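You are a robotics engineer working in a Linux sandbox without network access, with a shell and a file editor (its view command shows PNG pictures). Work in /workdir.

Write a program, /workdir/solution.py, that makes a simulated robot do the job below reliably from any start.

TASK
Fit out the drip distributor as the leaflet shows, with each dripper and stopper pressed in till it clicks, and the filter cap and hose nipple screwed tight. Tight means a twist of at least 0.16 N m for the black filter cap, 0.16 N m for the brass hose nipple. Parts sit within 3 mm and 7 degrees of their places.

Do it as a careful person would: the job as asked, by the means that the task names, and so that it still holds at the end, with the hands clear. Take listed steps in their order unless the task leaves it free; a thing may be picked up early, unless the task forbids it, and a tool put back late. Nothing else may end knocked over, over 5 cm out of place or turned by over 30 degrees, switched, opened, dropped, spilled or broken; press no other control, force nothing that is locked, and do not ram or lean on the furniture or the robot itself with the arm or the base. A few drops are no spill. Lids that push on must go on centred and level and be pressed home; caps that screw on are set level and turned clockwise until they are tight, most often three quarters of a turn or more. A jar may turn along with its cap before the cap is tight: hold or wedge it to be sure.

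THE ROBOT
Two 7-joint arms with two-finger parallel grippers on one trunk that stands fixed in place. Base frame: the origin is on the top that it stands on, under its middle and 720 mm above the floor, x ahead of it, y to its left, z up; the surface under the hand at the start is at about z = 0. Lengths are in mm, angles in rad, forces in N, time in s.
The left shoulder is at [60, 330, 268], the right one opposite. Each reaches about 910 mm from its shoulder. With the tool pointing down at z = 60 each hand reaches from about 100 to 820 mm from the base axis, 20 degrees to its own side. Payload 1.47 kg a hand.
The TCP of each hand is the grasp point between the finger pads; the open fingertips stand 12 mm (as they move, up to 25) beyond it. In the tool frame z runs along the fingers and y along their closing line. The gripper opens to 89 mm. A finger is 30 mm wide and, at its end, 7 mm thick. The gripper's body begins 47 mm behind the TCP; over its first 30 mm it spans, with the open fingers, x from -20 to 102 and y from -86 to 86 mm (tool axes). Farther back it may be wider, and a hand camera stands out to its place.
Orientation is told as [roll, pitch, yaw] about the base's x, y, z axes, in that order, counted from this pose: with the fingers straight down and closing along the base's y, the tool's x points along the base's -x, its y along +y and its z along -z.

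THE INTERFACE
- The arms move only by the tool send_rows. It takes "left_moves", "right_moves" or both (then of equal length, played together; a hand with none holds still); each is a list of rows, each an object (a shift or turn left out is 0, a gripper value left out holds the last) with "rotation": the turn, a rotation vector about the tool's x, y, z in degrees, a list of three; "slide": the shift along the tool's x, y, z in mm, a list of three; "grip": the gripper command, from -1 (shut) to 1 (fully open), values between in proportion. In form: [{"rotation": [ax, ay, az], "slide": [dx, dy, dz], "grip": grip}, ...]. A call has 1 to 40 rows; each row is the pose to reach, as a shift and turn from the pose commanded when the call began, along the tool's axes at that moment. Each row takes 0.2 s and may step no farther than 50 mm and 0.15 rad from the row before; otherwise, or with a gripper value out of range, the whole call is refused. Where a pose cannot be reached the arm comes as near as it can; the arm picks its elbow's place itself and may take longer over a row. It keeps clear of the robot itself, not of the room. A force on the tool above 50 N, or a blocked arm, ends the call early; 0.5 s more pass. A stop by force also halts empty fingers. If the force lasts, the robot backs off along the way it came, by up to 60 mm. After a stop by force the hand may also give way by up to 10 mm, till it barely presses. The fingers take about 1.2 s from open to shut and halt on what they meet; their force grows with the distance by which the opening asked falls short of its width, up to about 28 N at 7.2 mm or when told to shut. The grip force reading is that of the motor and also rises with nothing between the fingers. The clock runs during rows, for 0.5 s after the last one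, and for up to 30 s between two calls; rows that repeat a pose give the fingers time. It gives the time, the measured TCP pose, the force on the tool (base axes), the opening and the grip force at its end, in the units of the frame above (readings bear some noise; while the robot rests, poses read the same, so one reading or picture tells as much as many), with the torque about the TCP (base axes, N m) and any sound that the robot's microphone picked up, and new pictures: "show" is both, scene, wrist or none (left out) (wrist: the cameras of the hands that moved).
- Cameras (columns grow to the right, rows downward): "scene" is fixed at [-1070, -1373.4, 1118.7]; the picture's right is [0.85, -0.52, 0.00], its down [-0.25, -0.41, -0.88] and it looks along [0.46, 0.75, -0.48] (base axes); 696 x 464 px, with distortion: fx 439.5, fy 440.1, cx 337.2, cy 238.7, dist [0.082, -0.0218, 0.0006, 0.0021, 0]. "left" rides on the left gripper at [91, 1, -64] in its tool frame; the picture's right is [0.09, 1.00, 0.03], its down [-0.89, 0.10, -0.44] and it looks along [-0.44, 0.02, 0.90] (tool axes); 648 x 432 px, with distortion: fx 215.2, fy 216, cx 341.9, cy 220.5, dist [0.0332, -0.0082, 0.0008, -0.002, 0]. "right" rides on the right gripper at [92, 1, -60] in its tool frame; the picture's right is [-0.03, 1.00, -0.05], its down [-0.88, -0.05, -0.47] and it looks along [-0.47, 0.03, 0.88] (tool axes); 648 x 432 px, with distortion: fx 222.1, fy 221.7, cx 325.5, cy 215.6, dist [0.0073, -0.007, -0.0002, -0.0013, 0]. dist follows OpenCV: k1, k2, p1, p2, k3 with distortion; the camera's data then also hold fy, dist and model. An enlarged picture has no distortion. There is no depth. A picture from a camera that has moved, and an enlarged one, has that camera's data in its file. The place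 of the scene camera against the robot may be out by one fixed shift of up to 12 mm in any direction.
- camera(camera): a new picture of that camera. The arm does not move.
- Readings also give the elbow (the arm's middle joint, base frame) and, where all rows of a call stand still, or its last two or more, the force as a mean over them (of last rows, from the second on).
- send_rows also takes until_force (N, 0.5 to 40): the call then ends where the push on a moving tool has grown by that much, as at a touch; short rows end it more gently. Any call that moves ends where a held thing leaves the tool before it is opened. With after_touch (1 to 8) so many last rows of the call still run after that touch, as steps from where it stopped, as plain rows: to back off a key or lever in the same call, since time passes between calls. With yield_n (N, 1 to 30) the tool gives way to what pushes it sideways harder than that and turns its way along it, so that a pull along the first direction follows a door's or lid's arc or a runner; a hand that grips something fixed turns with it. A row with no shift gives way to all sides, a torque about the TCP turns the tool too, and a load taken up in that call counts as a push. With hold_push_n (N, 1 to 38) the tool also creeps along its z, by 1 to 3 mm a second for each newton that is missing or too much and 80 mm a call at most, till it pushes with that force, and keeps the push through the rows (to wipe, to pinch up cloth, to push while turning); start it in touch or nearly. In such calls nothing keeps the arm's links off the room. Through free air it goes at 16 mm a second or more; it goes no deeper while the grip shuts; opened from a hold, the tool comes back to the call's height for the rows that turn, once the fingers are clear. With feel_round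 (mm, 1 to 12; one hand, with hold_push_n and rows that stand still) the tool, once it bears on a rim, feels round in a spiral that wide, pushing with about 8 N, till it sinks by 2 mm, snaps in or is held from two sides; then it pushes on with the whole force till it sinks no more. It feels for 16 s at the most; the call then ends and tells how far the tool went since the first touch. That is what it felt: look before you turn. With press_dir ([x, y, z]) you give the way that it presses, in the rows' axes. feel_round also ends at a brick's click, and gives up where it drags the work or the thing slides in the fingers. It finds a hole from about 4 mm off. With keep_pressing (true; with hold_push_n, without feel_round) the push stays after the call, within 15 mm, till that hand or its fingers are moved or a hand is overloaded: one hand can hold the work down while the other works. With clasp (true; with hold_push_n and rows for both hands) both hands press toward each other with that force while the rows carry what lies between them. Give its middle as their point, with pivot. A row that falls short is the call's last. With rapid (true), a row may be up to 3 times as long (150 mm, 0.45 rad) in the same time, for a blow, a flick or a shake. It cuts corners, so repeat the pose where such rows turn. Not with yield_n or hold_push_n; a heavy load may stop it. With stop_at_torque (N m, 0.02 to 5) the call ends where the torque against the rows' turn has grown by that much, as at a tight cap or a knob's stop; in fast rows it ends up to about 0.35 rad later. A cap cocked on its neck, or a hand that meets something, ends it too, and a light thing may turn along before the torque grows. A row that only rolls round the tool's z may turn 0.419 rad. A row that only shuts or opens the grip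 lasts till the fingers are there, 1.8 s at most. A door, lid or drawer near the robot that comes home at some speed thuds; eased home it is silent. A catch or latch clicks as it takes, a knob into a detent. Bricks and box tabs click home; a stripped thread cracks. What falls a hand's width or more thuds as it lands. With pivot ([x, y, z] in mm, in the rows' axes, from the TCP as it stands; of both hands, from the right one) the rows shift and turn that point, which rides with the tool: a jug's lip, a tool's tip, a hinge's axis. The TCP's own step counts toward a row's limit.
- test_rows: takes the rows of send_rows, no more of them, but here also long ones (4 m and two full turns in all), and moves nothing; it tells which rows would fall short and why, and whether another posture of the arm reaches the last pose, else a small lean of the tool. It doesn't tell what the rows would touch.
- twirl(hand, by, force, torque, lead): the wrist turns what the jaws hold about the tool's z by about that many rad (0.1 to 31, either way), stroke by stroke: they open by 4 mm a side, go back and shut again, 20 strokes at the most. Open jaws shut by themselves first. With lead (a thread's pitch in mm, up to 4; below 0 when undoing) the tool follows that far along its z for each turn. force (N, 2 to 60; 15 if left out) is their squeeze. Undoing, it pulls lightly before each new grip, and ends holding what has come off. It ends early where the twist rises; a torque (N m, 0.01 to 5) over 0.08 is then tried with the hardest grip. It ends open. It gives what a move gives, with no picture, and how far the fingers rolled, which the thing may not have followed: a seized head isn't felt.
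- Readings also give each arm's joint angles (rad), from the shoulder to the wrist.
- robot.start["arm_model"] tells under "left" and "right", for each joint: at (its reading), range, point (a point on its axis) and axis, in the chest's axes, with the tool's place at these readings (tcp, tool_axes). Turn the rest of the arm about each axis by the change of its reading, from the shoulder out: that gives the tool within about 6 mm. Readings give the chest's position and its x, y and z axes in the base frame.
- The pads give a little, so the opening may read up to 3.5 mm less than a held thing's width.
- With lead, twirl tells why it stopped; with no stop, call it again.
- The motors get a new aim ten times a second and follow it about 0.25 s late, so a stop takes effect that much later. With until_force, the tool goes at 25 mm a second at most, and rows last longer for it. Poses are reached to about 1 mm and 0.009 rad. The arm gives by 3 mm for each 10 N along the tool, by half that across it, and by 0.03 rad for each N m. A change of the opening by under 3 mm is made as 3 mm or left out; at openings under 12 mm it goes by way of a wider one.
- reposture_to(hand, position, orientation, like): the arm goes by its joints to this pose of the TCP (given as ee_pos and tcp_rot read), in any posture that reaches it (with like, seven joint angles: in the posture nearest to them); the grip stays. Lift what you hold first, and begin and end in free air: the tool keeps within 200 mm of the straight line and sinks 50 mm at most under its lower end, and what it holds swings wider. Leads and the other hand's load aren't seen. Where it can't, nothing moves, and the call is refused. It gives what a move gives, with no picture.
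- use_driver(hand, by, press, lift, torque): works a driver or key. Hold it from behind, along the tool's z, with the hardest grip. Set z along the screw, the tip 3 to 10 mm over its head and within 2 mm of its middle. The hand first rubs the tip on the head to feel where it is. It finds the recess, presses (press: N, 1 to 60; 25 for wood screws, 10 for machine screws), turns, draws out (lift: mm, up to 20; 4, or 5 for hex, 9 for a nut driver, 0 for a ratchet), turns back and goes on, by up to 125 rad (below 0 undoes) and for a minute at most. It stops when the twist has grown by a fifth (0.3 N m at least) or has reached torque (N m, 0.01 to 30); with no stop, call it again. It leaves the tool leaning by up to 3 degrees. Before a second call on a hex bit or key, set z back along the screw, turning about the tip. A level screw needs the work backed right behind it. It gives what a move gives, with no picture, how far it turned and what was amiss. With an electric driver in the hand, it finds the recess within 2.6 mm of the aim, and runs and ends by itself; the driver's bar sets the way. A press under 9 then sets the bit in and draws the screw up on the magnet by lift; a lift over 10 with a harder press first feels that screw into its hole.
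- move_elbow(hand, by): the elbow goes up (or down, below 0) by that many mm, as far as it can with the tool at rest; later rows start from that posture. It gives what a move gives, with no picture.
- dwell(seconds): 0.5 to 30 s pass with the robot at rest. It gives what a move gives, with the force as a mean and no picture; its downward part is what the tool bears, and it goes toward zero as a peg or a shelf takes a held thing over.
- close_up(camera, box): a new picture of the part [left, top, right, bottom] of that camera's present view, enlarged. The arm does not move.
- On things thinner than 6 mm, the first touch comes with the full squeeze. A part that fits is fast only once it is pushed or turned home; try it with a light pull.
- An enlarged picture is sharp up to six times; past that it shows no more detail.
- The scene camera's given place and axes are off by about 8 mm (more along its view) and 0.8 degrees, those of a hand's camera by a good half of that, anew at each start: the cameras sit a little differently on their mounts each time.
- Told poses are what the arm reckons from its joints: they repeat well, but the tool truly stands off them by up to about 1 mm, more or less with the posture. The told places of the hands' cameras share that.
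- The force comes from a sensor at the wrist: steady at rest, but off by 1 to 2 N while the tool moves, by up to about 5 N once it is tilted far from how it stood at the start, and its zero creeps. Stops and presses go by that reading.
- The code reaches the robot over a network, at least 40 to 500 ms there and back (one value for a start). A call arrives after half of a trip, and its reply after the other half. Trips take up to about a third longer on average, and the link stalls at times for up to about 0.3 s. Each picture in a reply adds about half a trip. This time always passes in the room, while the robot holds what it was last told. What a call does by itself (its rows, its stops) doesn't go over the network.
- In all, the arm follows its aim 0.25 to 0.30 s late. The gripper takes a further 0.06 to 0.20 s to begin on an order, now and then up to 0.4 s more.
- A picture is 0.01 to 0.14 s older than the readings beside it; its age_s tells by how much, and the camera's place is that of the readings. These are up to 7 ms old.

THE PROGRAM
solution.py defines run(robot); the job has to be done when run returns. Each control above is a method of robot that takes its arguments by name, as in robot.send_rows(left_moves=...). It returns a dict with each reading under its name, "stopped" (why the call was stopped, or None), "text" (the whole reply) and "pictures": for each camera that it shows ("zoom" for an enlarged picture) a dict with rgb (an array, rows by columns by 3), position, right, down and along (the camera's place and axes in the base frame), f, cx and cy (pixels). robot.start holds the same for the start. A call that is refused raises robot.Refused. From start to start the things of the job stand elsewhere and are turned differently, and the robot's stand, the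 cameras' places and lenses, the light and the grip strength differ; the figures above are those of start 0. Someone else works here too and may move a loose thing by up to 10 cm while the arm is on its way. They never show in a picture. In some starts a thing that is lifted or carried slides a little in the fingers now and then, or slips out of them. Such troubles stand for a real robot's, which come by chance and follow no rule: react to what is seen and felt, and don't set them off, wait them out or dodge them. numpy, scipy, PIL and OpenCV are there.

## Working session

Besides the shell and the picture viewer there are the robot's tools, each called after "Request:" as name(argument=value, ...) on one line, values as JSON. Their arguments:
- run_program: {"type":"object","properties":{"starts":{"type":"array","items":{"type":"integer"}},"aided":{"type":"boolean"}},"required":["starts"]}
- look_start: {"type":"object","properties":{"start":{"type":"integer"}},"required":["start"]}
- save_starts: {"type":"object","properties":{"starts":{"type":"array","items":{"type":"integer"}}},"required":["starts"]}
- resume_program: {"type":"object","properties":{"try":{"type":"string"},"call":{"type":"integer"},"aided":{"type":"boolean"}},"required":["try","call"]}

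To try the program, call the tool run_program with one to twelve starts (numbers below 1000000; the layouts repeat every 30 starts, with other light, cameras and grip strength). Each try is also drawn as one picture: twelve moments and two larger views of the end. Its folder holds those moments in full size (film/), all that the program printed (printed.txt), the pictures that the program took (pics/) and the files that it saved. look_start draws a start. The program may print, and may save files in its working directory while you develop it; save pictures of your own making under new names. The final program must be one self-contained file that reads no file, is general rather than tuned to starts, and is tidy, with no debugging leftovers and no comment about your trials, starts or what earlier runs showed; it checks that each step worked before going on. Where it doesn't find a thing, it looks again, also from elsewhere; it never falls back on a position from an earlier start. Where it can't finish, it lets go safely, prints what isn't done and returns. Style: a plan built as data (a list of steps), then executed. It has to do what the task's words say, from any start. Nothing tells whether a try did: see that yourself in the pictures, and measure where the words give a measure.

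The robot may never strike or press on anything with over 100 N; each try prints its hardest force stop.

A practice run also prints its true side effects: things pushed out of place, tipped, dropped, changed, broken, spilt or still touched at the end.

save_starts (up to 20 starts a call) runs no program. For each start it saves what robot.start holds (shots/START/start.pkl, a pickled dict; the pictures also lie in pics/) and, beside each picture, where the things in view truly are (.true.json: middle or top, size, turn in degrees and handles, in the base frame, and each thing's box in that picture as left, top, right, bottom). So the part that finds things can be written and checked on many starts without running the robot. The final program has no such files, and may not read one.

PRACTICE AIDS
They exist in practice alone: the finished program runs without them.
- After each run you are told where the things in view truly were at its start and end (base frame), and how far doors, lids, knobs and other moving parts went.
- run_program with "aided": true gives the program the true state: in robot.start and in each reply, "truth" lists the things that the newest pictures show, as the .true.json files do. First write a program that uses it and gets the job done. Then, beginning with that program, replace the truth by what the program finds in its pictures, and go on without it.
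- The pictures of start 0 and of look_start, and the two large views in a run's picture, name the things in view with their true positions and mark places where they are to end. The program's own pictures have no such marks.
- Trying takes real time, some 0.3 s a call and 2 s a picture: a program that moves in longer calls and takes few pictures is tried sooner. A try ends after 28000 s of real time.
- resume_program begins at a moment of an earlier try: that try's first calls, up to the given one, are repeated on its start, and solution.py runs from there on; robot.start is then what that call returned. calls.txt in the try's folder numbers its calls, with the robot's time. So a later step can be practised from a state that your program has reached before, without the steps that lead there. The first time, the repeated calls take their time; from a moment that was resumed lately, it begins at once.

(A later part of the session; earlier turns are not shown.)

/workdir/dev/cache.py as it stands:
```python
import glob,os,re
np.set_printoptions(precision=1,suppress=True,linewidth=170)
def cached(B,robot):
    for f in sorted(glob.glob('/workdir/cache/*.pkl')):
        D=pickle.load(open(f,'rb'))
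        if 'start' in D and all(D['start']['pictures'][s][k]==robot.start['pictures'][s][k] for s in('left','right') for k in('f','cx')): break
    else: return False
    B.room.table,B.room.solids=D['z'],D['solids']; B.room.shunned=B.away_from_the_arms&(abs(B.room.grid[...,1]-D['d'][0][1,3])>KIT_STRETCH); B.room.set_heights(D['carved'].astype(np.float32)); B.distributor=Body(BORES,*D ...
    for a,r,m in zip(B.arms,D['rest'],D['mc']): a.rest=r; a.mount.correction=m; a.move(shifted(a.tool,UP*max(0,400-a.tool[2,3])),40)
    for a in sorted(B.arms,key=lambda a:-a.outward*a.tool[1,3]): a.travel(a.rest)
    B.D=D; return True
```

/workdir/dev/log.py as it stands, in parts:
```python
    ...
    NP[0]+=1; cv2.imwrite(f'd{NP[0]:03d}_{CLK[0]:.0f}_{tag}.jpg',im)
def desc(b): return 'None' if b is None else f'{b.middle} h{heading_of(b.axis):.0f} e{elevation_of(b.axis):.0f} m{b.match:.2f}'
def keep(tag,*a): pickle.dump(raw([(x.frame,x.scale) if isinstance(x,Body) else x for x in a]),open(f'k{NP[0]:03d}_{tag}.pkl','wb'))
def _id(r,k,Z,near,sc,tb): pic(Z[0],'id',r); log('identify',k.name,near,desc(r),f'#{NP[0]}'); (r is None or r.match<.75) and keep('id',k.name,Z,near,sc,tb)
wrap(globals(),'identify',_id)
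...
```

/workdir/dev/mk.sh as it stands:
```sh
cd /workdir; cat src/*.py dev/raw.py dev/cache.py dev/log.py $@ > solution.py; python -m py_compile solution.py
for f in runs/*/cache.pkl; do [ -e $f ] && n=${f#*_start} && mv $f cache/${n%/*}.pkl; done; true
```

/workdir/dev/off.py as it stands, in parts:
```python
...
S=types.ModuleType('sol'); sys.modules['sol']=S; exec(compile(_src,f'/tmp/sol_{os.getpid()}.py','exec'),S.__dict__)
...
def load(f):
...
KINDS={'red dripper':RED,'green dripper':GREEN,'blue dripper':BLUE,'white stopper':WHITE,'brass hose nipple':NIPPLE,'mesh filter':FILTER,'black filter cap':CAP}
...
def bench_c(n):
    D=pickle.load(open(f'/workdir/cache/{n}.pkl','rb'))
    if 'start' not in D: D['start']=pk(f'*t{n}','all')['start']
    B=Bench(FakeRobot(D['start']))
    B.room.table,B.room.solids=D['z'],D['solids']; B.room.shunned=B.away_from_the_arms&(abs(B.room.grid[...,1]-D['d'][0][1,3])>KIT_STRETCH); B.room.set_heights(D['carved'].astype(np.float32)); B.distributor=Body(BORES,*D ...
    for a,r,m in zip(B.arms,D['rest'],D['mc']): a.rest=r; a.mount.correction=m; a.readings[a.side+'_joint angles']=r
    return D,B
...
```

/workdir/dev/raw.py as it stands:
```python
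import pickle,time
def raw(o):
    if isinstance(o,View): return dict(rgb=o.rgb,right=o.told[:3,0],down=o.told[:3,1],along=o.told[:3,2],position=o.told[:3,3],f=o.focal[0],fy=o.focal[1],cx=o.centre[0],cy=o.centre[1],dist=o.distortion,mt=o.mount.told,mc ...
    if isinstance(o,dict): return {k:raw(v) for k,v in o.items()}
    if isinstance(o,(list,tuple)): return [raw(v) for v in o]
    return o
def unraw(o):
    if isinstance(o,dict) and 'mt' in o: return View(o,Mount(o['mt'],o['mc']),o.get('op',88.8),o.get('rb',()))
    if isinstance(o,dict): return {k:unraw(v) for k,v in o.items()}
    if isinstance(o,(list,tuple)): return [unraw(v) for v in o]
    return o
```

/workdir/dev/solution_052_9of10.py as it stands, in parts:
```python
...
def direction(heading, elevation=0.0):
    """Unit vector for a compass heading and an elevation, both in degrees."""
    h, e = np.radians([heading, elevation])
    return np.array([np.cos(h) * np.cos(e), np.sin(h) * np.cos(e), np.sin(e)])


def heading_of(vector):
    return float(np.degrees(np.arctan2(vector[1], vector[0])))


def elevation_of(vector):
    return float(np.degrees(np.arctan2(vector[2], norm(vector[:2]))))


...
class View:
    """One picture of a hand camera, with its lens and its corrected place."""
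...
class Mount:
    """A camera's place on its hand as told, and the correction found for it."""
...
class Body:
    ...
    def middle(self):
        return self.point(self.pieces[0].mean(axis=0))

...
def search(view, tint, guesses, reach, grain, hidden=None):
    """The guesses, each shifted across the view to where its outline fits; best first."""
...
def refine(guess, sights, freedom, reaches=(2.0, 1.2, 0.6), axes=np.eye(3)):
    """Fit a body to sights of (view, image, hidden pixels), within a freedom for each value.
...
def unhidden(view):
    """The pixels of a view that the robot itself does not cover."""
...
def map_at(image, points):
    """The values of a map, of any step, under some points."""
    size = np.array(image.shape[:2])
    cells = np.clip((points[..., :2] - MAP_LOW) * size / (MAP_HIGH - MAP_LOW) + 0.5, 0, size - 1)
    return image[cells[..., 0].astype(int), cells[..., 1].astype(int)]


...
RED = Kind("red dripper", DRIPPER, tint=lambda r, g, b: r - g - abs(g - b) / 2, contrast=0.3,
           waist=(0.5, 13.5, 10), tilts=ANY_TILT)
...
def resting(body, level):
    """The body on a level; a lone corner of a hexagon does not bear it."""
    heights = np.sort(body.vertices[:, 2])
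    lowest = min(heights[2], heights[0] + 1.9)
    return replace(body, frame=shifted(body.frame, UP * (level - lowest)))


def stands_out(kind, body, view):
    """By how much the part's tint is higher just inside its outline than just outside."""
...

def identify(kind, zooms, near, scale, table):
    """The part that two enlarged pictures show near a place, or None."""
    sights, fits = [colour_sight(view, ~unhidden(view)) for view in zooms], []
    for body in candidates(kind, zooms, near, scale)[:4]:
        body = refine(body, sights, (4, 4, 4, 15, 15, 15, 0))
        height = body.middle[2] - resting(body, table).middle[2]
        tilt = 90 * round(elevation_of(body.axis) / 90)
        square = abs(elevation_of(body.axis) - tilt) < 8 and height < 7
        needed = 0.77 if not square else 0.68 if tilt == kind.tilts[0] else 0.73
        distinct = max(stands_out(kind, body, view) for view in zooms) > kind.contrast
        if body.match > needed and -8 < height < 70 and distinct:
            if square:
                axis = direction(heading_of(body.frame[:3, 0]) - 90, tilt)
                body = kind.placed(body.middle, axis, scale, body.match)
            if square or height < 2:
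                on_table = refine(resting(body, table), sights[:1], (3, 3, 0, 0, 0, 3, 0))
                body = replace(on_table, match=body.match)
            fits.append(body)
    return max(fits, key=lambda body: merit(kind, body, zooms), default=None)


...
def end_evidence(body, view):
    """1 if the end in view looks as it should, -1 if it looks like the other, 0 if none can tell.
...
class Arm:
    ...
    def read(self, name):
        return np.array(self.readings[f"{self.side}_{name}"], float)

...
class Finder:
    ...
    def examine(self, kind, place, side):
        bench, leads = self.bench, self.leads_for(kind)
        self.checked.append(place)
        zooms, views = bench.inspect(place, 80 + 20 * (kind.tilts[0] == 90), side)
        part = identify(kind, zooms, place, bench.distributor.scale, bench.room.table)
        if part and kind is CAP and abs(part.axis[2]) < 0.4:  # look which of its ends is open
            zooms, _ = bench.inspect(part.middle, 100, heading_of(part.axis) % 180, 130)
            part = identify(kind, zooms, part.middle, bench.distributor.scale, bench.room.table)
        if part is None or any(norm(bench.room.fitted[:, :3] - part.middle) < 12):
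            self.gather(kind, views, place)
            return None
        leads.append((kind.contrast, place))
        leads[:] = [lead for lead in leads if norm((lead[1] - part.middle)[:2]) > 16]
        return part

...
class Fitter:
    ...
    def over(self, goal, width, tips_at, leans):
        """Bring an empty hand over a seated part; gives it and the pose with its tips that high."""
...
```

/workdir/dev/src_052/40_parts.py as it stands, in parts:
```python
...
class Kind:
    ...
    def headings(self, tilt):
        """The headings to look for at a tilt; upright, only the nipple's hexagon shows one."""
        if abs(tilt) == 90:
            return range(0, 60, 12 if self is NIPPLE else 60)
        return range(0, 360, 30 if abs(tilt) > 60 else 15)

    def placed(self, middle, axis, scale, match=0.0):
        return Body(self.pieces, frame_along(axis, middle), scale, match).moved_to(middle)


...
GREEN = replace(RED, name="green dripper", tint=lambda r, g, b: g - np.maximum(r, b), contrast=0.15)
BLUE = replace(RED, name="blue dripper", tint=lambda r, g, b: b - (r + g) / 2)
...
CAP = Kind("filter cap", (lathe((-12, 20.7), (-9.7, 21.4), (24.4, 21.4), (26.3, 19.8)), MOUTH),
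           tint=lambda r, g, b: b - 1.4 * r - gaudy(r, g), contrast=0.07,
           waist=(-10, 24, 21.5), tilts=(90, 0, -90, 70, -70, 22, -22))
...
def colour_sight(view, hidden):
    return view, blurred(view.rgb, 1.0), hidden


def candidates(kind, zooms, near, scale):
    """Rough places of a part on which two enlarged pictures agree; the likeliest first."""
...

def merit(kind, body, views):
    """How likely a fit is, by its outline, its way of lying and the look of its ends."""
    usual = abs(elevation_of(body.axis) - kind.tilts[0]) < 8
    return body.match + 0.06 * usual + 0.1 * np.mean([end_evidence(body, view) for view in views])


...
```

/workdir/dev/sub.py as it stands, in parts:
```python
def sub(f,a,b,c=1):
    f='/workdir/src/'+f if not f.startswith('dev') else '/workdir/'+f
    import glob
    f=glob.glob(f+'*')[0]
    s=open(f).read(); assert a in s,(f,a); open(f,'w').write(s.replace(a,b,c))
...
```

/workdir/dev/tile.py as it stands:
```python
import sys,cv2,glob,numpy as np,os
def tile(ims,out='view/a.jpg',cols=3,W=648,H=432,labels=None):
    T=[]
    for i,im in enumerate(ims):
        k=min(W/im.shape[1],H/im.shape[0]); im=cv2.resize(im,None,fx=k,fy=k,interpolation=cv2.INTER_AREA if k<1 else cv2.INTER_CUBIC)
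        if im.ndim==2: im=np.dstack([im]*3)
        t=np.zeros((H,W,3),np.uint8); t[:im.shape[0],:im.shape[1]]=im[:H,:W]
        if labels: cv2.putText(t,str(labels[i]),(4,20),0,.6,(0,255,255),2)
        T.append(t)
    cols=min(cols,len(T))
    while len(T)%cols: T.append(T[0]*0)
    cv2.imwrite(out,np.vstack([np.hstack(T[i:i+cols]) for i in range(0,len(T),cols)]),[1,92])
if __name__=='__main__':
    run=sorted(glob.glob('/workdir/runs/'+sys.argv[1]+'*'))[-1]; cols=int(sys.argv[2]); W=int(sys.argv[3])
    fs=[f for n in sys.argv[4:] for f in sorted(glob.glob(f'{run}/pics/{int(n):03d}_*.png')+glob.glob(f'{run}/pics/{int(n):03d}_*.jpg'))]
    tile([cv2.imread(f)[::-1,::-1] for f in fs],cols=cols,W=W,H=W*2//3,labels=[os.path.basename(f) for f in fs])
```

```bash
cd /workdir && cat dev/t32.py; cat dev/off.py; grep -n "RACK" -A3 src/27_shape.py src/25_fit.py src/30_map.py | head -40; ls shots | tr '\n' ' '; ls cache | tr '\n' ' '; sed -n 545,570p runs/052_start219/calls.txt
```

```text
exec(open('/workdir/dev/off.py').read())
import json
D,B=bench_c(45)
def V(run,n):
    f=glob.glob(f'/workdir/runs/{run}/pics/{n}_*.png')[0]; j=json.load(open(f[:-3]+'json')); j['rgb']=cv2.imread(f)[:,:,::-1]; return View(j,Mount(B.arms[1].mount.told))
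for run,k,ns,near,sc,tb in (('050_start195',NIPPLE,(231,235),[223,-216,53],B.distributor.scale,-4),('050_start194',BLUE,(700,704),[221,-166,7],1.,-3)):
    F=[]; rf=S.refine
    def r(*a,**kw): b=rf(*a,**kw); F.append(b); return b
    Z=[V(run,n) for n in ns]; S.refine=r; res=S.identify(k,Z,np.array(near,float),sc,tb); S.refine=rf
    print(res and res.middle)
    for b in F: print('  ',b.middle,round(heading_of(b.axis)),round(elevation_of(b.axis)),round(b.match,2),[round(stands_out(k,b,v),2) for v in Z], b.middle[2]-resting(b,tb).middle[2])
import sys,glob,pickle,time,os,types
sys.path.insert(0,'/workdir/dev')
_src=''.join(open(f).read() for f in sorted(glob.glob('/workdir/src/*.py')))
open(f'/tmp/sol_{os.getpid()}.py','w').write(_src)
S=types.ModuleType('sol'); sys.modules['sol']=S; exec(compile(_src,f'/tmp/sol_{os.getpid()}.py','exec'),S.__dict__)
globals().update({k:v for k,v in S.__dict__.items() if not k.startswith('__')})
from tile import tile
np.set_printoptions(precision=2,suppress=True,linewidth=170)
def surveys(): return sorted(glob.glob('/workdir/runs/*/survey.pkl'),key=sno)
def sno(f): return int(f.split('_start')[1].split('/')[0])
def load(f):
    if isinstance(f,int): f=[g for g in surveys() if sno(g)==f][-1]
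    D=pickle.load(open(f,'rb')); st=D['start']; D['mount']={}; D['no']=sno(f)
    for s in('left','right'):
        m=Mount(); v=View(st['pictures'][s],m)
        m.told=np.linalg.inv(pose(Rotation.from_euler('xyz',st[s+'_tcp_rot']).as_matrix()@attitude(180),st[s+'_ee_pos']))@v.told
        D['mount'][s]=m; D['wide'][s]=[View(p,m) for p in D['wide'][s]]; D['finger'][s]=[View(p,m) for p in D['finger'][s]]
    D['zoom']=[(t,View(p,D['mount'][s])) for s,t,p in D['zoom']]
    D['table']=np.median([t['centre'][2]-t['size'][2]/2 for t in D['truth'] if t.get('tilt')==0 and 'dripper' not in t['name'] and 'stopper' not in t['name']])
    return D
def draw(marks,verts=None,im=None,gam=1):
    im=(255*(marks.view.rgb[:,:,::-1]/255.)**gam).astype('uint8') if im is None else im
    for p in marks.pixels: cv2.circle(im,tuple(np.round(p).astype(int).tolist()),1,(0,0,255),-1)
    if verts is not None:
        for p in marks.pixels+marks.misfit(verts)[:,None]*marks.normals: cv2.circle(im,tuple(np.round(p).astype(int).tolist()),1,(0,255,0),-1)
    return im

def cal(f):
    D=load(f); c=f'/tmp/cal_{D["no"]}.pkl'
    if not os.path.exists(c):
        for s in('left','right'): calibrate(D['wide'][s])
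        pickle.dump(({s:D['mount'][s].correction for s in('left','right')},table_height(D['wide']['left']+D['wide']['right'])),open(c,'wb'))
    C,D['z']=pickle.load(open(c,'rb'))
    for s in C: D['mount'][s].correction=C[s]
    ch=[Chain(D['start'],s) for s in('left','right')]
    for s in C:
        for v,q in zip(D['wide'][s],D['post'][s]):
            b=[c.balls(np.array(p),hand_balls(88.8,[91,0,-62])) for c,p in zip(ch,q)]
            v.robot=np.vstack([MAST,ch[0].column,ch[1].column]+[x[0] for y in b for x in y[:2]]+[b[s=='left'][2][0]])
    D['views']=D['wide']['left']+D['wide']['right']
    return D
exec(open('/workdir/dev/raw.py').read())
def pk(pat,name): return unraw(pickle.load(open(sorted(glob.glob(f'/workdir/runs/{pat}/{name}.pkl'))[-1],'rb')))
def bgr(v,g=.7): return (255*(v.rgb[:,:,::-1]/255.)**g).astype('uint8')
def hmap(H): return cv2.applyColorMap((np.sqrt(np.clip(H,0,300)/300)*255).astype('uint8'),cv2.COLORMAP_TURBO)[::-1,::-1].copy()
def over(v,*bodies,im=None):
    im=bgr(v).copy() if im is None else im
    for b,c in zip(bodies,((0,255,0),(0,0,255),(255,0,255))):
        if b is not None:
            for p in b.outline(v).pixels: cv2.circle(im,tuple(np.round(p).astype(int).tolist()),1,c,-1)
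    return im
KINDS={'red dripper':RED,'green dripper':GREEN,'blue dripper':BLUE,'white stopper':WHITE,'brass hose nipple':NIPPLE,'mesh filter':FILTER,'black filter cap':CAP}
def alls(): return sorted({sno(f):f for f in sorted(glob.glob('/workdir/runs/*/all.pkl'))})
def room_of(n):
    D=pk(f'*t{n}','all'); R=Room(); R.table=D['z']; c=f'/tmp/carve{n}.npy'
    if not os.path.exists(c): np.save(c,carve_heights(D['views'],D['z']))
    R.carved=np.load(c)
    for y in(330,-330): R.solids+=[np.array([60,y,0])+p for p in (lathe((14, 65)), slab((-95, -50), (-42, 42), 55), slab((-86, 81), (-65.5, 65.5), 0))]
    for y in(330,-330): R.stands|=footprint(np.array([60,y,0])+np.vstack(STAND),MAP_STEP)
    R.add_solid(Body(HOUSING,*D['d'])); R.add_solid(Body(RACK,*D['r'])); return D,R
class FakeRobot:
    class Refused(Exception): pass
    def __init__(s,start): s.start=start
def bench_of(n,cls=None):
    D,R=room_of(n); B=(cls or Bench)(FakeRobot(D['start'])); B.room.__dict__.update(R.__dict__); B.views=D['views']; B.distributor=Body(BORES,*D['d'])
    for a,r,m in zip(B.arms,D['rest'],D['mc']): a.rest=r; a.mount.correction=m; a.readings[a.side+'_joint angles']=r
    return D,B
def bench_c(n):
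    D=pickle.load(open(f'/workdir/cache/{n}.pkl','rb'))
    if 'start' not in D: D['start']=pk(f'*t{n}','all')['start']
    B=Bench(FakeRobot(D['start']))
    B.room.table,B.room.solids=D['z'],D['solids']; B.room.shunned=B.away_from_the_arms&(abs(B.room.grid[...,1]-D['d'][0][1,3])>KIT_STRETCH); B.room.set_heights(D['carved'].astype(np.float32)); B.distributor=Body(BORES,*D['d']); B.views=unraw(D['views'])
    for a,r,m in zip(B.arms,D['rest'],D['mc']): a.rest=r; a.mount.correction=m; a.readings[a.side+'_joint angles']=r
    return D,B
def fit_upto(B,n):
    for st in PLAN[:n]:
        s=SEATS[st.seat]; g=Body(st.part.pieces,pose(position=B.distributor.point([s.x,s.y,s.top])),B.distributor.scale); B.room.add_solid(g); B.room.fitted=np.vstack([B.room.fitted,[*g.point(UP*7),st.part.waist[2]]])
def pics(run,B,t0,t1):
    import json; out=[]
    for l in open(f'/workdir/runs/{run}/calls.txt'):
        w=l.split()
        if len(w)>3 and w[0].isdigit() and t0<=float(w[1])<=t1:
            for f in glob.glob(f'/workdir/runs/{run}/pics/{int(w[0]):03d}_*.png'):
                j=json.load(open(f[:-3]+'json')); j['rgb']=cv2.imread(f)[:,:,::-1]; out.append((f,j))
    return out
src/27_shape.py:186:RACK_HOLES = tuple(lathe((17, 4.9), at=(x, y)) for x in (-66, -22, 22, 66) for y in (-23, 23))
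src/27_shape.py:187:RACK = (slab((-87.7, 87.7), (-44.5, 44.5), 17),)
src/27_shape.py-188-
src/27_shape.py-189-
src/27_shape.py-190-def overlay(views, images, level):
0 1 10 1003 1004 1005 1006 1007 1008 1009 1010 1011 1012 11 12 13 14 15 16 17 18 19 2 20 21 22 23 24 25 26 27 28 29 3 30 31 37 39 4 46 5 55 6 60 67 7 8 9 90 97 102.pkl 104.pkl 120.pkl 122.pkl 153.pkl 154.pkl 155.pkl 156.pkl 159.pkl 160.pkl 161.pkl 162.pkl 163.pkl 30.pkl 31.pkl 32.pkl 33.pkl 34.pkl 35.pkl 36.pkl 37.pkl 39.pkl 40.pkl 41.pkl 42.pkl 43.pkl 44.pkl 45.pkl 46.pkl 48.pkl 50.pkl 51.pkl 52.pkl 53.pkl 54.pkl 55.pkl 56.pkl 57.pkl 58.pkl 59.pkl 67.pkl 74.pkl 75.pkl 77.pkl 78.pkl 79.pkl 87.pkl 97.pkl 98.pkl 545 1030.1 s dwell
546 1030.6 s camera
547 1031.2 s close_up
548 1032.9 s reposture_to
549 1034.3 s dwell
550 1034.7 s camera
551 1035.2 s close_up
552 1042.6 s reposture_to
553 1044.0 s dwell
554 1044.5 s camera
555 1045.0 s close_up
556 1047.5 s reposture_to
557 1048.9 s dwell
558 1049.4 s camera
559 1050.0 s close_up
560 1057.5 s reposture_to
561 1058.8 s dwell
562 1059.3 s camera
563 1059.9 s close_up
564 1062.3 s reposture_to
565 1063.8 s dwell
566 1064.2 s camera
567 1064.7 s close_up
568 1071.3 s reposture_to
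569 1072.7 s dwell
570 1073.1 s camera
```

```bash
cd /workdir && python - <<'E'
import json,glob
for d in sorted(glob.glob('shots/*'),key=lambda s:int(s.split('/')[1])):
    T={}
    for f in glob.glob(d+'/**/*.true.json',recursive=True):
        J=json.load(open(f))
        J=J if isinstance(J,list) else J.get('things',J)
        for t in J:
            if 'dripper' in t['name'] or 'stopper' in t['name']:
                c=t.get('centre') or t.get('middle'); T[(t['name'],round(c[0]),round(c[1]))]=(round(c[2]),t.get('tilt'))
    print(d,[v for v in T.values()])
E
cat > dev/t33.py <<'E'
exec(open('/workdir/dev/off.py').read())
import json
D,B=bench_c(39)
def V(run,n):
    f=glob.glob(f'/workdir/runs/{run}/pics/{n}_*.png')[0]; j=json.load(open(f[:-3]+'json')); j['rgb']=cv2.imread(f)[:,:,::-1]; return View(j,Mount(B.arms[1].mount.told))
for run,k,ns,near,sc,tb in (('052_start219',RED,(604,609),[215,-518,10],.96,-4.5),):
    F=[]; rf=S.refine
    def r(*a,**kw): b=rf(*a,**kw); F.append(b); return b
    Z=[V(run,n) for n in ns]; S.refine=r; res=S.identify(k,Z,np.array(near,float),sc,tb); S.refine=rf
    print(res and res.middle)
    for b in F: print('  ',b.middle,round(heading_of(b.axis)),round(elevation_of(b.axis)),round(b.match,2),[round(stands_out(k,b,v),2) for v in Z], b.middle[2]-resting(b,tb).middle[2])
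E
python dev/t33.py
```

```text
shots/0 [(10, 90), (10, 90), (8, 90), (10, 90), (10, 90), (8, 90), (12, 129), (12, 129)]
shots/1 [(3, 90), (3, 90), (1, 90), (5, 129), (5, 129), (1, 90), (3, 90), (3, 90)]
shots/2 [(7, 90), (7, 90), (5, 90), (7, 90), (5, 90), (7, 90), (7, 90)]
shots/3 [(4, 90), (4, 90), (2, 90), (2, 90), (4, 90)]
shots/4 [(2, 90), (2, 90), (0, 90), (2, 90), (0, 90), (2, 90)]
shots/5 [(1, 90), (1, 90), (1, 90), (2, 90), (0, 90), (1, 90), (1, 90)]
shots/6 [(9, 128), (8, 90), (6, 90), (7, 90), (7, 90), (6, 90), (7, 90), (7, 90)]
shots/7 [(8, 90), (9, 90), (7, 90), (9, 90), (9, 90), (7, 90), (9, 90), (9, 90)]
shots/8 [(1, 90), (1, 90), (-1, 90), (1, 90), (1, 90), (-1, 90), (0, 90), (1, 90)]
shots/9 [(5, 90), (5, 90), (3, 90), (17, 0), (5, 90), (3, 90), (5, 90), (5, 90)]
shots/10 [(1, 90), (1, 90), (1, 90), (1, 90), (1, 90), (1, 90)]
shots/11 [(0, 90), (0, 90), (-2, 90), (0, 90), (0, 90), (-2, 90), (0, 90), (0, 90)]
shots/12 [(5, 90), (5, 90), (3, 90), (5, 90), (5, 90), (3, 90), (5, 90), (5, 90)]
shots/13 [(2, 90), (2, 90), (0, 90), (2, 90), (1, 90), (0, 90), (2, 90), (2, 90)]
shots/14 [(7, 90), (7, 90), (5, 90), (7, 90), (7, 90), (5, 90), (7, 90), (7, 90)]
shots/15 [(4, 90), (5, 90), (2, 90), (5, 90), (5, 90), (3, 90), (6, 129), (6, 129)]
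shots/16 [(1, 90), (1, 90), (-1, 90), (1, 90), (1, 90), (-1, 90), (8, 23), (1, 90)]
shots/17 [(8, 90), (8, 90), (6, 90), (8, 90), (8, 90), (6, 90), (8, 90), (8, 90)]
shots/18 [(4, 90), (4, 90), (3, 90), (4, 90), (4, 90), (2, 90), (7, 129)]
shots/19 [(8, 90), (8, 90), (6, 90), (8, 90), (8, 90), (6, 90), (8, 90)]
shots/20 [(1, 90), (1, 90), (-1, 90), (1, 90), (-1, 90), (1, 90), (1, 90)]
shots/21 [(1, 90), (1, 90), (-1, 90), (1, 90), (3, 128), (-1, 90), (1, 90), (1, 90)]
shots/22 [(0, 90), (0, 90), (-1, 90), (0, 90), (1, 90), (-1, 90), (1, 90), (1, 90)]
shots/23 [(7, 90), (7, 90), (5, 90), (7, 90), (7, 90), (5, 90), (7, 90), (7, 90)]
shots/24 [(0, 90), (0, 90), (0, 90), (0, 90), (-2, 90), (0, 90), (0, 90)]
shots/25 [(3, 90), (1, 90), (3, 90), (14, 22), (1, 90), (3, 90)]
shots/26 [(5, 90), (5, 90), (3, 90), (5, 90), (5, 90), (3, 90), (5, 90), (7, 129)]
shots/27 [(8, 90), (5, 90), (8, 90), (5, 90), (10, 129), (17, 90)]
shots/28 [(7, 90), (7, 90), (5, 90), (7, 90), (7, 90), (5, 90), (7, 90), (7, 90)]
shots/29 [(9, 90), (9, 90), (7, 90), (9, 90), (9, 90), (7, 90), (11, 129), (11, 129)]
shots/30 [(10, 90), (10, 90), (8, 90), (10, 90), (10, 90), (8, 90), (12, 129), (12, 129)]
shots/31 [(3, 90), (3, 90), (1, 90), (5, 129), (5, 129), (1, 90), (3, 90), (3, 90)]
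shots/37 [(8, 90), (9, 90), (7, 90), (9, 90), (9, 90), (7, 90), (9, 90), (9, 90)]
shots/39 [(5, 90), (5, 90), (3, 90), (17, 0), (5, 90), (3, 90), (5, 90), (5, 90)]
shots/46 [(1, 90), (1, 90), (1, 90), (1, 90), (-1, 90), (8, 23), (1, 90)]
shots/55 [(3, 90), (3, 90), (1, 90), (3, 90), (14, 22), (1, 90), (3, 90), (3, 90)]
shots/60 [(10, 90), (10, 90), (8, 90), (10, 90), (10, 90), (8, 90), (12, 129), (12, 129)]
shots/67 [(8, 90), (9, 90), (7, 90), (9, 90), (7, 90), (9, 90), (9, 90)]
shots/90 [(10, 90), (10, 90), (8, 90), (10, 90), (10, 90), (8, 90), (12, 129), (12, 129)]
shots/97 [(8, 90), (9, 90), (7, 90), (9, 90), (9, 90), (7, 90), (9, 90), (9, 90)]
shots/1003 [(2, 90), (2, 90), (0, 90), (2, 90), (1, 90), (0, 90), (2, 90), (2, 90)]
shots/1004 [(7, 90), (7, 90), (5, 90), (7, 90), (7, 90), (5, 90), (7, 90), (7, 90)]
shots/1005 [(4, 90), (5, 90), (2, 90), (5, 90), (5, 90), (3, 90), (6, 129), (6, 129)]
shots/1006 [(1, 90), (1, 90), (-1, 90), (1, 90), (-1, 90), (8, 23), (1, 90)]
shots/1007 [(8, 90), (8, 90), (6, 90), (8, 90), (8, 90), (6, 90), (8, 90), (8, 90)]
shots/1008 [(4, 90), (4, 90), (3, 90), (4, 90), (4, 90), (2, 90)]
shots/1009 [(8, 90), (8, 90), (6, 90), (8, 90), (8, 90), (6, 90), (8, 90), (8, 90)]
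shots/1010 [(1, 90), (1, 90), (1, 90), (-1, 90), (1, 90), (1, 90)]
shots/1011 [(1, 90), (1, 90), (-1, 90), (1, 90), (3, 128), (-1, 90), (1, 90), (1, 90)]
shots/1012 [(0, 90), (0, 90), (-1, 90), (0, 90), (1, 90), (1, 90), (1, 90)]
[ 210.6  -517.63   23.8 ]
   [ 210.61 -517.63   23.81] -180 -88 0.96 [0.6, 0.54] 12.879323109050063
   [ 210.6  -517.63   23.82] -176 -88 0.97 [0.6, 0.54] 12.887330799892663
   [ 210.6  -517.63   23.8 ] -176 -88 0.97 [0.6, 0.54] 12.870290001716665
   [ 210.6  -517.63   23.83] -178 -88 0.95 [0.6, 0.54] 12.892128147335201
```

```bash
cd /workdir && cat >> dev/t33.py <<'E'
    near=np.array(near,float)
    G=[k.placed(near,direction(h,t),sc) for t in k.tilts for h in k.headings(t)]
    G=search(Z[0],k.tint,G,22,.9)
    for b in sorted(G,key=lambda b:-merit(k,b,Z[:1]))[:12]: print('g',b.middle,round(heading_of(b.axis)),round(elevation_of(b.axis)),round(b.match,2),round(merit(k,b,Z[:1]),2))
    for b in candidates(k,Z,near,sc): print('c',b.middle,round(heading_of(b.axis)),round(elevation_of(b.axis)),round(b.match,2),round(merit(k,b,Z),2))
    b=k.placed(np.array([215,-518,19.]),direction(0,90),sc)
    b=refine(b,[colour_sight(v,~unhidden(v)) for v in Z],(4,4,4,15,15,15,0)); print(b.middle,elevation_of(b.axis),b.match,merit(k,b,Z),merit(k,res,Z))
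    cv2.imwrite('/workdir/view/a.jpg',np.hstack([over(v,res,b) for v in Z]))
E
python dev/t33.py; grep -n "def search" -A32 src/*.py | cut -d- -f3- ; grep -n "def candidates" -A16 dev/src_049/40_parts.py
```

```text
[ 210.6  -517.63   23.8 ]
   [ 210.61 -517.63   23.81] -180 -88 0.96 [0.6, 0.54] 12.879323109050063
   [ 210.6  -517.63   23.82] -176 -88 0.97 [0.6, 0.54] 12.887330799892663
   [ 210.6  -517.63   23.8 ] -176 -88 0.97 [0.6, 0.54] 12.870290001716665
   [ 210.6  -517.63   23.83] -178 -88 0.95 [0.6, 0.54] 12.892128147335201
g [ 211.71 -516.44    9.12] 0 -65 0.94 1.04
g [ 211.71 -516.44    9.12] 60 -65 0.93 1.03
g [ 211.71 -516.44    9.12] 180 -65 0.93 1.03
g [ 212.07 -517.1     9.15] -30 -65 0.93 1.03
g [ 211.71 -516.44    9.12] 90 -65 0.93 1.03
g [ 211.71 -516.44    9.12] -60 -65 0.93 1.03
g [ 211.71 -516.44    9.12] -90 -65 0.93 1.03
g [ 211.09 -516.79    8.86] 150 -65 0.93 1.03
g [ 211.71 -516.44    9.12] 120 -65 0.93 1.03
g [ 211.71 -516.44    9.12] -120 -65 0.93 1.03
g [ 211.71 -516.44    9.12] 30 -65 0.93 1.03
g [ 211.71 -516.44    9.12] -150 -65 0.93 1.03
c [ 211.64 -516.81   32.12] -120 -65 1.72 1.82
c [ 211.64 -516.81   32.12] -90 -65 1.71 1.81
c [ 211.98 -517.36   29.4 ] -30 -65 1.71 1.81
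c [ 211.64 -516.81   32.12] 120 -65 1.69 1.79
c [ 211.65 -516.75   28.73] 60 -65 1.69 1.79
c [ 211.65 -516.74   27.89] 0 -65 1.68 1.78
c [ 211.63 -516.83   33.54] 90 -65 1.68 1.78
c [ 211.09 -517.12   31.23] 150 -65 1.74 1.74
c [ 211.64 -516.78   30.7 ] -60 -65 1.62 1.72
c [ 211.63 -516.83   33.54] 180 -65 1.69 1.69
[ 211.84 -517.29   13.13] 82.37175737032922 0.6734189723320159 0.7734189723320158 0.8712230215827338
src/27_shape.py:88:def search(view, tint, guesses, reach, grain, hidden=None):
    """The guesses, each shifted across the view to where its outline fits; best first."""
    density = view.pixels_per_mm(guesses[0].middle)
    shrink = min(1.0, 1.2 / (grain * density))
    reach, colours = int(reach * density * shrink) + 1, shades(view)
    falls = slopes(*(cv2.resize(image, None, fx=shrink, fy=shrink, interpolation=cv2.INTER_AREA)
                     for image in (tint(*cv2.split(colours)), colours)))
    if hidden is not None:
        falls *= cv2.resize(np.float32(~hidden), falls.shape[1::-1])[..., None]
    falls = np.pad(falls, ((reach, reach + 2), (reach, reach + 2), (0, 0)))
    found = []
    for guess in guesses:
        marks = guess.outline(view, hidden)
        if len(marks.pixels) < 12:
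            continue
        spots = np.round((marks.pixels + 0.5) * shrink - 0.5).astype(int)
        (left, top), (right, bottom) = spots.min(axis=0), spots.max(axis=0) + 1
        stencil = np.zeros((bottom - top, right - left, 4), np.float32)
        np.add.at(stencil, (spots[:, 1] - top, spots[:, 0] - left),
                  np.hstack([marks.normals, doubled(marks.normals)]) / (2 * len(spots)))
        window = falls[top:bottom + 2 * reach, left:right + 2 * reach]
        _, score, _, shift = cv2.minMaxLoc(cv2.matchTemplate(window, stencil, cv2.TM_CCORR))
        pixel = view.project(guess.middle) + (np.array(shift) - reach) / shrink
        ray = view.bearings(pixel)
        middle = to_base(view.pose, ray * to_local(view.pose, guess.middle)[2] / ray[2])
        found.append(replace(guess.moved_to(middle), match=score))
    return sorted(found, key=lambda body: -body.match)


def refine(guess, sights, freedom, reaches=(2.0, 1.2, 0.6), axes=np.eye(3)):
    """Fit a body to sights of (view, image, hidden pixels), within a freedom for each value.

    Each view may also drift a little, since the arm does not know its pose exactly."""
```

View /workdir/view/a.jpg

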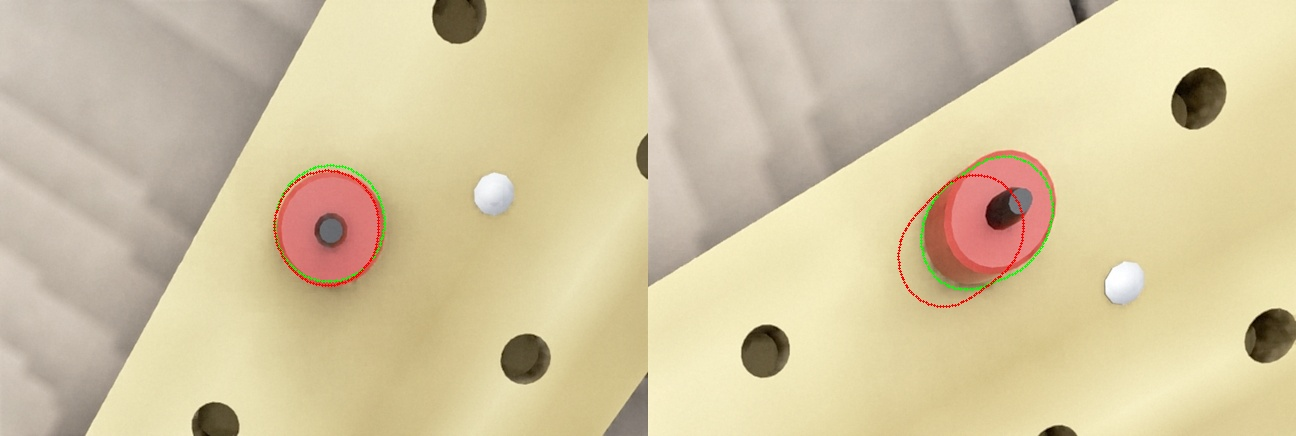

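```bash
cd /workdir && grep -l "identify(" dev/t*.py && cat dev/sub.py && ls runs/*/k*_id.pkl | wc -l && ls runs/*/all.pkl | wc -l && df -h . | tail -1 && grep -n "identify" runs/04[0-9]_start{39,159}/log.txt | grep -E "e(8|9)[0-9] " | grep red
```

```text
dev/t20.py
dev/t29.py
dev/t3.py
dev/t32.py
dev/t33.py
dev/t6.py
dev/t7.py
dev/tidy1.py
def sub(f,a,b,c=1):
    f='/workdir/src/'+f if not f.startswith('dev') else '/workdir/'+f
    import glob
    f=glob.glob(f+'*')[0]
    s=open(f).read(); assert a in s,(f,a); open(f,'w').write(s.replace(a,b,c))
def cut(f,a,b,new):
    import glob
    f=glob.glob('/workdir/src/'+f+'*')[0]; s=open(f).read(); i=s.index(a); j=s.index(b,i+1) if b else len(s)
    open(f,'w').write(s[:i]+new+s[j:])
783
9
/dev/vda        252G   15G   67G  18% /grep: runs/04[0-9]_start39/log.txt: No such file or directory
```

```bash
cd /workdir && cat src/27_shape.py | sed -n 1,87p; sed -n 116,231p src/27_shape.py
```

```text
# ---------------------------------------------------------------- shapes and their places

def lathe(*rings, sides=32, at=(0.0, 0.0)):
    """The corners of a convex turned piece, from rings of (height, radius)."""
    angles = (np.arange(sides) + 0.5) * 2 * np.pi / sides
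    return np.array([[at[0] + r * np.cos(a), at[1] + r * np.sin(a), z]
                     for z, r in rings for a in angles])


def slab(xs, ys, top):
    return np.array([[x, y, top] for x in xs for y in ys], float)


MOUTH = lathe((-12, 17.0))  # the dark opening at the filter cap's foot


@dataclass(frozen=True)
class Body:
    """Convex pieces at a place and a size; `match` tells how well pictures bear that out."""
    pieces: tuple
    frame: np.ndarray
    scale: float
    match: float = 0.0

    def point(self, local):
        return to_base(self.frame, np.asarray(local, float) * self.scale)

    @property
    def axis(self):
        return self.frame[:3, 2]

    @property
    def vertices(self):
        return self.point(np.vstack(self.pieces))

    @property
    def middle(self):
        return self.point(self.pieces[0].mean(axis=0))

    @property
    def bottom(self):
        return self.vertices[:, 2].min()

    def facing(self, view):
        """From 1 where the head points at the camera to -1 where the foot does."""
        return self.axis @ unit(view.pose[:3, 3] - self.middle)

    def changed(self, values):
        """Shifted (mm), turned about its middle (degrees) and grown (percent) by seven values."""
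        spin, gain = turn(np.radians(values[3:6])), 1 + values[6] / 100
        origin = self.middle + values[:3] + gain * spin @ (self.frame[:3, 3] - self.middle)
        return replace(self, frame=pose(spin @ self.frame[:3, :3], origin), scale=self.scale * gain)

    def moved_to(self, middle):
        return replace(self, frame=shifted(self.frame, middle - self.middle))

    def outline(self, view, hidden=None):
        """Marks round the silhouette and round a mouth in view, without those on hidden pixels."""
        vertices, found = self.vertices, []
        groups = np.split(np.arange(len(vertices)), np.cumsum([len(p) for p in self.pieces])[:-1])
        hidden = np.zeros(view.rgb.shape[:2], bool) if hidden is None else hidden
        covered = np.zeros(hidden.shape, np.uint8)
        for group in groups:
            fill_hull(covered, view.project(vertices[group]))
            marks = hull_marks(view, vertices, group, 3.0)
            found.append((marks.ends, marks.share, marks.normals, marks.pixels))
        marks = Marks(view, *map(np.concatenate, zip(*found)))
        gapes = self.pieces[-1] is MOUTH and self.facing(view) < -0.3
        column, row = np.round(marks.pixels + 2.5 * marks.normals).astype(int).T
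        shown = (covered[row, column] == 0) | gapes & (marks.ends[:, 0] >= groups[-1][0])
        return marks.only(shown & ~hidden[row, column])


def doubled(vectors):
    """Vectors with their angle doubled, so that opposite ones agree."""
    x, y = vectors[..., 0], vectors[..., 1]
    return np.stack([x * x - y * y, 2 * x * y], axis=-1)


def slopes(tint, colours, blur=1.2):
    """At each pixel, which way the tint falls and along which line any colour changes."""
    rise = np.stack(np.gradient(blurred(np.dstack([tint, colours]), blur), axis=(1, 0)), axis=-1)
    fall, edge = -rise[:, :, 0], doubled(rise[:, :, 1:]).mean(axis=2)
    return np.dstack([fall / (norm(fall)[..., None] + 0.012),
                      edge / (norm(edge)[..., None] + 1.5e-4)])



def refine(guess, sights, freedom, reaches=(2.0, 1.2, 0.6), axes=np.eye(3)):
    """Fit a body to sights of (view, image, hidden pixels), within a freedom for each value.

    Each view may also drift a little, since the arm does not know its pose exactly."""
    spread = np.diag(freedom)[np.array(freedom) > 0] @ block_diag(axes.T, axes.T, 1)

    def unpack(values):
        drifts = values[len(spread):].reshape(-1, 3)
        return guess.changed(values[:len(spread)] @ spread), 0.3 * (drifts - drifts.mean(axis=0))

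    def misfits(values):
        body, drifts = unpack(values)
        vertices = body.vertices
        return [(marks, marks.misfit(vertices + drifts[i]), density) for i, marks, density in edges]

    def residuals(values):
        return np.concatenate([values] + [
            marks.strength * softened(misfit / density, reach / 4) * 60 / np.sqrt(len(misfit))
            for marks, misfit, density in misfits(values)])

    values = np.zeros(len(spread) + 3 * max(1, len(sights)))
    for reach in reaches:
        (body, drifts), edges = unpack(values), []
        for i, (view, image, hidden) in enumerate(sights):
            marks = body.moved_to(body.middle + drifts[i]).outline(view, hidden)
            density = view.pixels_per_mm(body.middle)
            if len(marks.pixels) >= 10:
                edges.append((i, marks.snap(image, max(3, round(reach * density))), density))
        if not edges:
            return replace(guess, match=0.0)
        values = minimise(residuals, values)
    return replace(unpack(values)[0], match=np.mean([
        np.mean((np.abs(misfit) < 0.8 + 0.2 * density) & (marks.strength > 0.25))
        for marks, misfit, density in misfits(values)]))


def shades(view):
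    """Logarithms of the colours, relative to the picture's usual colour."""
    logs = np.log(blurred(view.rgb, 0.8) + 12)
    return logs - np.median(logs[::4, ::4].reshape(-1, 3), axis=0)


def darkness(red, green, blue):
    return -(red + green + blue) / 3


# ---------------------------------------------------------------- the distributor and the rack

@dataclass(frozen=True)
class Seat:
    """An upright tube on the distributor, in its axes: x away from the robot, y to the filter."""
    x: float
    y: float
    top: float
    bore: float
    wall: float

    def rim(self, radius):
        return lathe((self.top, radius), at=(self.x, self.y))


SEATS = {f"{row} port {number}": Seat(x, 115.0 - 46 * number, 51.6, 4.0, 7.8)
         for row, x in (("back", 23.0), ("front", -23.0)) for number in (1, 2, 3, 4)}
SEATS["well"] = Seat(15.2, 132.0, 62.6, 12.6, 17.0)
SEATS["inlet"] = Seat(-30.7, 164.9, 48.6, 8.15, 13.0)
BORES = tuple(seat.rim(seat.bore) for seat in SEATS.values())
HOUSING = (slab((-50.5, 41), (-92, 96), 40), slab((-50.5, 41), (96, 184), 28),
           slab((-64, 55), (-107, 201), 12.5), lathe((51, 21), at=(15.2, 132.0)),
           *(seat.rim(seat.wall) for seat in SEATS.values()))
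RACK_HOLES = tuple(lathe((17, 4.9), at=(x, y)) for x in (-66, -22, 22, 66) for y in (-23, 23))
RACK = (slab((-87.7, 87.7), (-44.5, 44.5), 17),)


def overlay(views, images, level):
    """The images laid on a level of the map: at each place their median, 0 where unseen."""
    flats = (laid_flat(view, image, level, widest=1.0) for view, image in zip(views, images))
    layers = np.array([np.where(shown, layer, np.nan).astype(np.float16) for layer, shown in flats])
    layers.sort(axis=0)
    count = np.isfinite(layers).sum(axis=0, keepdims=True)
    middle = [np.take_along_axis(layers, index, 0)[0] for index in (count // 2, (count - 1) // 2)]
    return np.nan_to_num(middle).mean(axis=0, dtype=np.float32)


def spot_distributor(views, table):
    """The distributor's rough place: a long dark grey block with light all round it."""
    grey = (np.clip(np.minimum(-c[..., 0], 4 * (c[..., 2] - c[..., 0])), 0, 0.35)
            for c in map(shades, views))
    dark, best = overlay(views, grey, table + 32), (-np.inf, None)
    grid = level_grid(MAP_LOW, MAP_HIGH, MAP_STEP, table)
    near = level_grid((-180, -180), (181, 181), MAP_STEP)
    on_table = (np.abs(grid[..., 0] - 290) < 190) & (np.abs(grid[..., 1]) < 680)
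    for yaw in range(-32, 33, 4):
        spin = turn(UP * np.radians(yaw))
        outside = (np.abs(near @ spin)[..., :2] - [46, 138]).max(axis=2)
        inner, outer = outside < -4, (outside > 8) & (outside < 26)
        score = cv2.filter2D(dark, -1, inner / inner.sum() - outer / outer.sum()) * on_table
        if score.max() > best[0]:
            middle = grid.reshape(-1, 3)[score.argmax()]
            best = score.max(), pose(spin, middle - spin @ [-5, 46, 0])
    return Body(BORES, best[1], 1.0)


def fit_holes(guess, views, reach, yaws, growths):
    """The exact place of a level thing with dark holes, from a rough one."""
    height = guess.pieces[0][0, 2]
    for _ in range(2):
        guesses = [guess.changed(np.array([0, 0, growth / 100 * height, 0, 0, yaw, growth]))
                   for yaw in yaws for growth in growths]
        guess = (search(views[0], darkness, guesses, reach, 1.3) or [guess])[0]
        reach, yaws, growths = 5, (-1, -0.5, 0, 0.5, 1), (-1, 0, 1)
    sights = [(view, -blurred(brightness(view), 0.8), ~unhidden(view))
              for view in views if view.shows(guess.vertices).mean() > 0.5]
    return refine(guess, sights, (5, 5, 3, 0, 0, 2, 2), (3.0, 1.5, 0.7))
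```

```bash
cd /workdir && python - <<'E'
exec(open('dev/sub.py').read())
sub('40','''def identify(kind, zooms, near, scale, table):
    """The part that two enlarged pictures show near a place, or None."""
    sights, fits = [colour_sight(view, ~unhidden(view)) for view in zooms], []
    for body in candidates(kind, zooms, near, scale)[:4]:
        body = refine(body, sights, (4, 4, 4, 15, 15, 15, 0))
        height = body.middle[2] - resting(body, table).middle[2]
''','''def identify(kind, zooms, near, scale, room):
    """The part that two enlarged pictures show near a place, or None."""
    sights, fits = [colour_sight(view, ~unhidden(view)) for view in zooms], []
    freedom = 4, 4, 4, 15, 15, 15, 0
    for body in candidates(kind, zooms, near, scale)[:4]:
        body = refine(body, sights, freedom)
        if sum(end_evidence(body, view) for view in zooms) < 0:  # it is the other way round
            body = refine(kind.placed(body.middle, -body.axis, scale), sights, freedom)
        height = body.middle[2] - resting(body, room.table).middle[2]
''')
sub('40','''            if square or height < 2:
                on_table = refine(resting(body, table), sights[:1], (3, 3, 0, 0, 0, 3, 0))
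''','''            if (square or height < 2) and not map_at(room.solid, body.middle):
                on_table = refine(resting(body, room.table), sights[:1], (3, 3, 0, 0, 0, 3, 0))
''')
sub('65','bench.distributor.scale, bench.room.table)','bench.distributor.scale, bench.room)',2)
E
grep -n "identify(" src/*.py; cat dev/raw.py; cat dev/t29.py; ls runs/*/k*_id.pkl | cut -d/ -f2 | cut -c1-3 | uniq -c | tr '\n' ' '
```

```text
src/40_parts.py:97:def identify(kind, zooms, near, scale, room):
src/65_find.py:36:        part = identify(kind, zooms, place, bench.distributor.scale, bench.room)
src/65_find.py:39:            part = identify(kind, zooms, part.middle, bench.distributor.scale, bench.room)
import pickle,time
def raw(o):
    if isinstance(o,View): return dict(rgb=o.rgb,right=o.told[:3,0],down=o.told[:3,1],along=o.told[:3,2],position=o.told[:3,3],f=o.focal[0],fy=o.focal[1],cx=o.centre[0],cy=o.centre[1],dist=o.distortion,mt=o.mount.told,mc=o.mount.correction,op=o.opening,rb=np.array(o.robot))
    if isinstance(o,dict): return {k:raw(v) for k,v in o.items()}
    if isinstance(o,(list,tuple)): return [raw(v) for v in o]
    return o
def unraw(o):
    if isinstance(o,dict) and 'mt' in o: return View(o,Mount(o['mt'],o['mc']),o.get('op',88.8),o.get('rb',()))
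    if isinstance(o,dict): return {k:unraw(v) for k,v in o.items()}
    if isinstance(o,(list,tuple)): return [unraw(v) for v in o]
    return o
exec(open('/workdir/dev/off.py').read())
ims=[]
for a in sys.argv[1:]:
    n,i=a.split(':'); name,Z,near,sc,tb=pk(f'*t{n}',f'k{int(i):03d}_id'); k=next(k for k in KINDS.values() if k.name==name)
    F=[]; rf=S.refine
    def r(*a,**kw): b=rf(*a,**kw); F.append(b); return b
    S.refine=r; res=S.identify(k,Z,near,sc,tb); S.refine=rf
    print(a,name,near,res and res.middle)
    for b in F: print('  ',b.middle,round(heading_of(b.axis)),round(elevation_of(b.axis)),round(b.match,2),[round(stands_out(k,b,v),2) for v in Z])
    for v in Z:
        im=over(v,*F[:1]); im[~unhidden(v)]//=2; ims.append(cv2.resize(im,(480,320)))
ims+=[ims[0]*0]*(-len(ims)%4)
cv2.imwrite('view/a.jpg',np.vstack([np.hstack(ims[i:i+4]) for i in range(0,len(ims),4)]))
      7 019      27 020      22 021     121 027       9 030      69 039     279 041     153 042      28 043      44 044      24 049 
```

```bash
cd /workdir && sed -i "s/keep('id',k.name,Z,near,sc,tb)/keep('id',k.name,Z,near,sc,tb.table)/" dev/log.py && cat > dev/t34.py <<'E'
import os; os.environ['OMP_NUM_THREADS']='1'; os.environ['OPENBLAS_NUM_THREADS']='1'
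exec(open('/workdir/dev/off.py').read())
s=open('/workdir/dev/src_052/40_parts.py').read(); s=s[s.index('def identify'):s.index('def merit')].replace('def identify','def old_identify'); exec(s,S.__dict__)
fs=sorted(glob.glob('/workdir/runs/04*/k*_id.pkl'))[int(sys.argv[1])::2]
cand=S.candidates; rf=S.refine
for f in fs:
    name,Z,near,sc,tb=unraw(pickle.load(open(f,'rb'))); k=next(k for k in KINDS.values() if k.name==name)
    if k not in(RED,GREEN,BLUE,CAP) if False else k.name.split()[1] not in('dripper','cap'): continue
    C=cand(k,Z,near,sc); S.candidates=lambda *a:C; N=[0]
    def r(b,s,fr,*a,**kw): N[0]+=fr[0]==4; return rf(b,s,fr,*a,**kw)
    S.refine=r
    R=types.SimpleNamespace(table=tb,solid=np.zeros((10,10)))
    new=S.identify(k,Z,near,sc,R)
    if N[0]>len(C[:4]):
        old=S.old_identify(k,Z,near,sc,tb)
        d=lambda b:b and f'{b.middle} h{heading_of(b.axis):.0f} e{elevation_of(b.axis):.0f} m{b.match:.2f}'
        if d(old)!=d(new): print(f[14:],name,d(old),'->',d(new),flush=True)
print('done',len(fs))
E
(timeout 560 python dev/t34.py 0 > /tmp/a0 2>&1 &  timeout 560 python dev/t34.py 1 > /tmp/a1 2>&1; wait); cat /tmp/a0 /tmp/a1
```

```text
done 264
done 264
```

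```bash
cd /workdir && sed -i 's/np.array(near,float),sc,tb)/np.array(near,float),sc,B.room)/' dev/t33.py && python dev/t33.py | head -10; cat src/*.py > solution.py; awk 'length>100' solution.py; python -c "import solution"
```

```text
[ 210.59 -517.63   23.79]
   [ 210.61 -517.63   23.81] -180 -88 0.96 [0.6, 0.54] 12.879323109050063
   [ 210.6  -517.64   23.83] 5 88 0.96 [0.6, 0.54] 11.962747846018715
   [ 210.6  -517.63   23.82] -176 -88 0.97 [0.6, 0.54] 12.887330799892663
   [ 210.59 -517.63   23.79] 4 88 0.96 [0.6, 0.54] 11.91851955274268
   [ 210.6  -517.63   23.8 ] -176 -88 0.97 [0.6, 0.54] 12.870290001716665
   [ 210.59 -517.63   23.79] 3 88 0.96 [0.6, 0.54] 11.922983785877053
   [ 210.6  -517.63   23.83] -178 -88 0.95 [0.6, 0.54] 12.892128147335201
   [ 210.59 -517.63   23.79] 2 88 0.96 [0.6, 0.54] 11.923418877080241
g [ 211.71 -516.44    9.12] 0 -65 0.94 1.04
```

```bash
cd /workdir && sh dev/mk.sh
```

```text
(no output)
```

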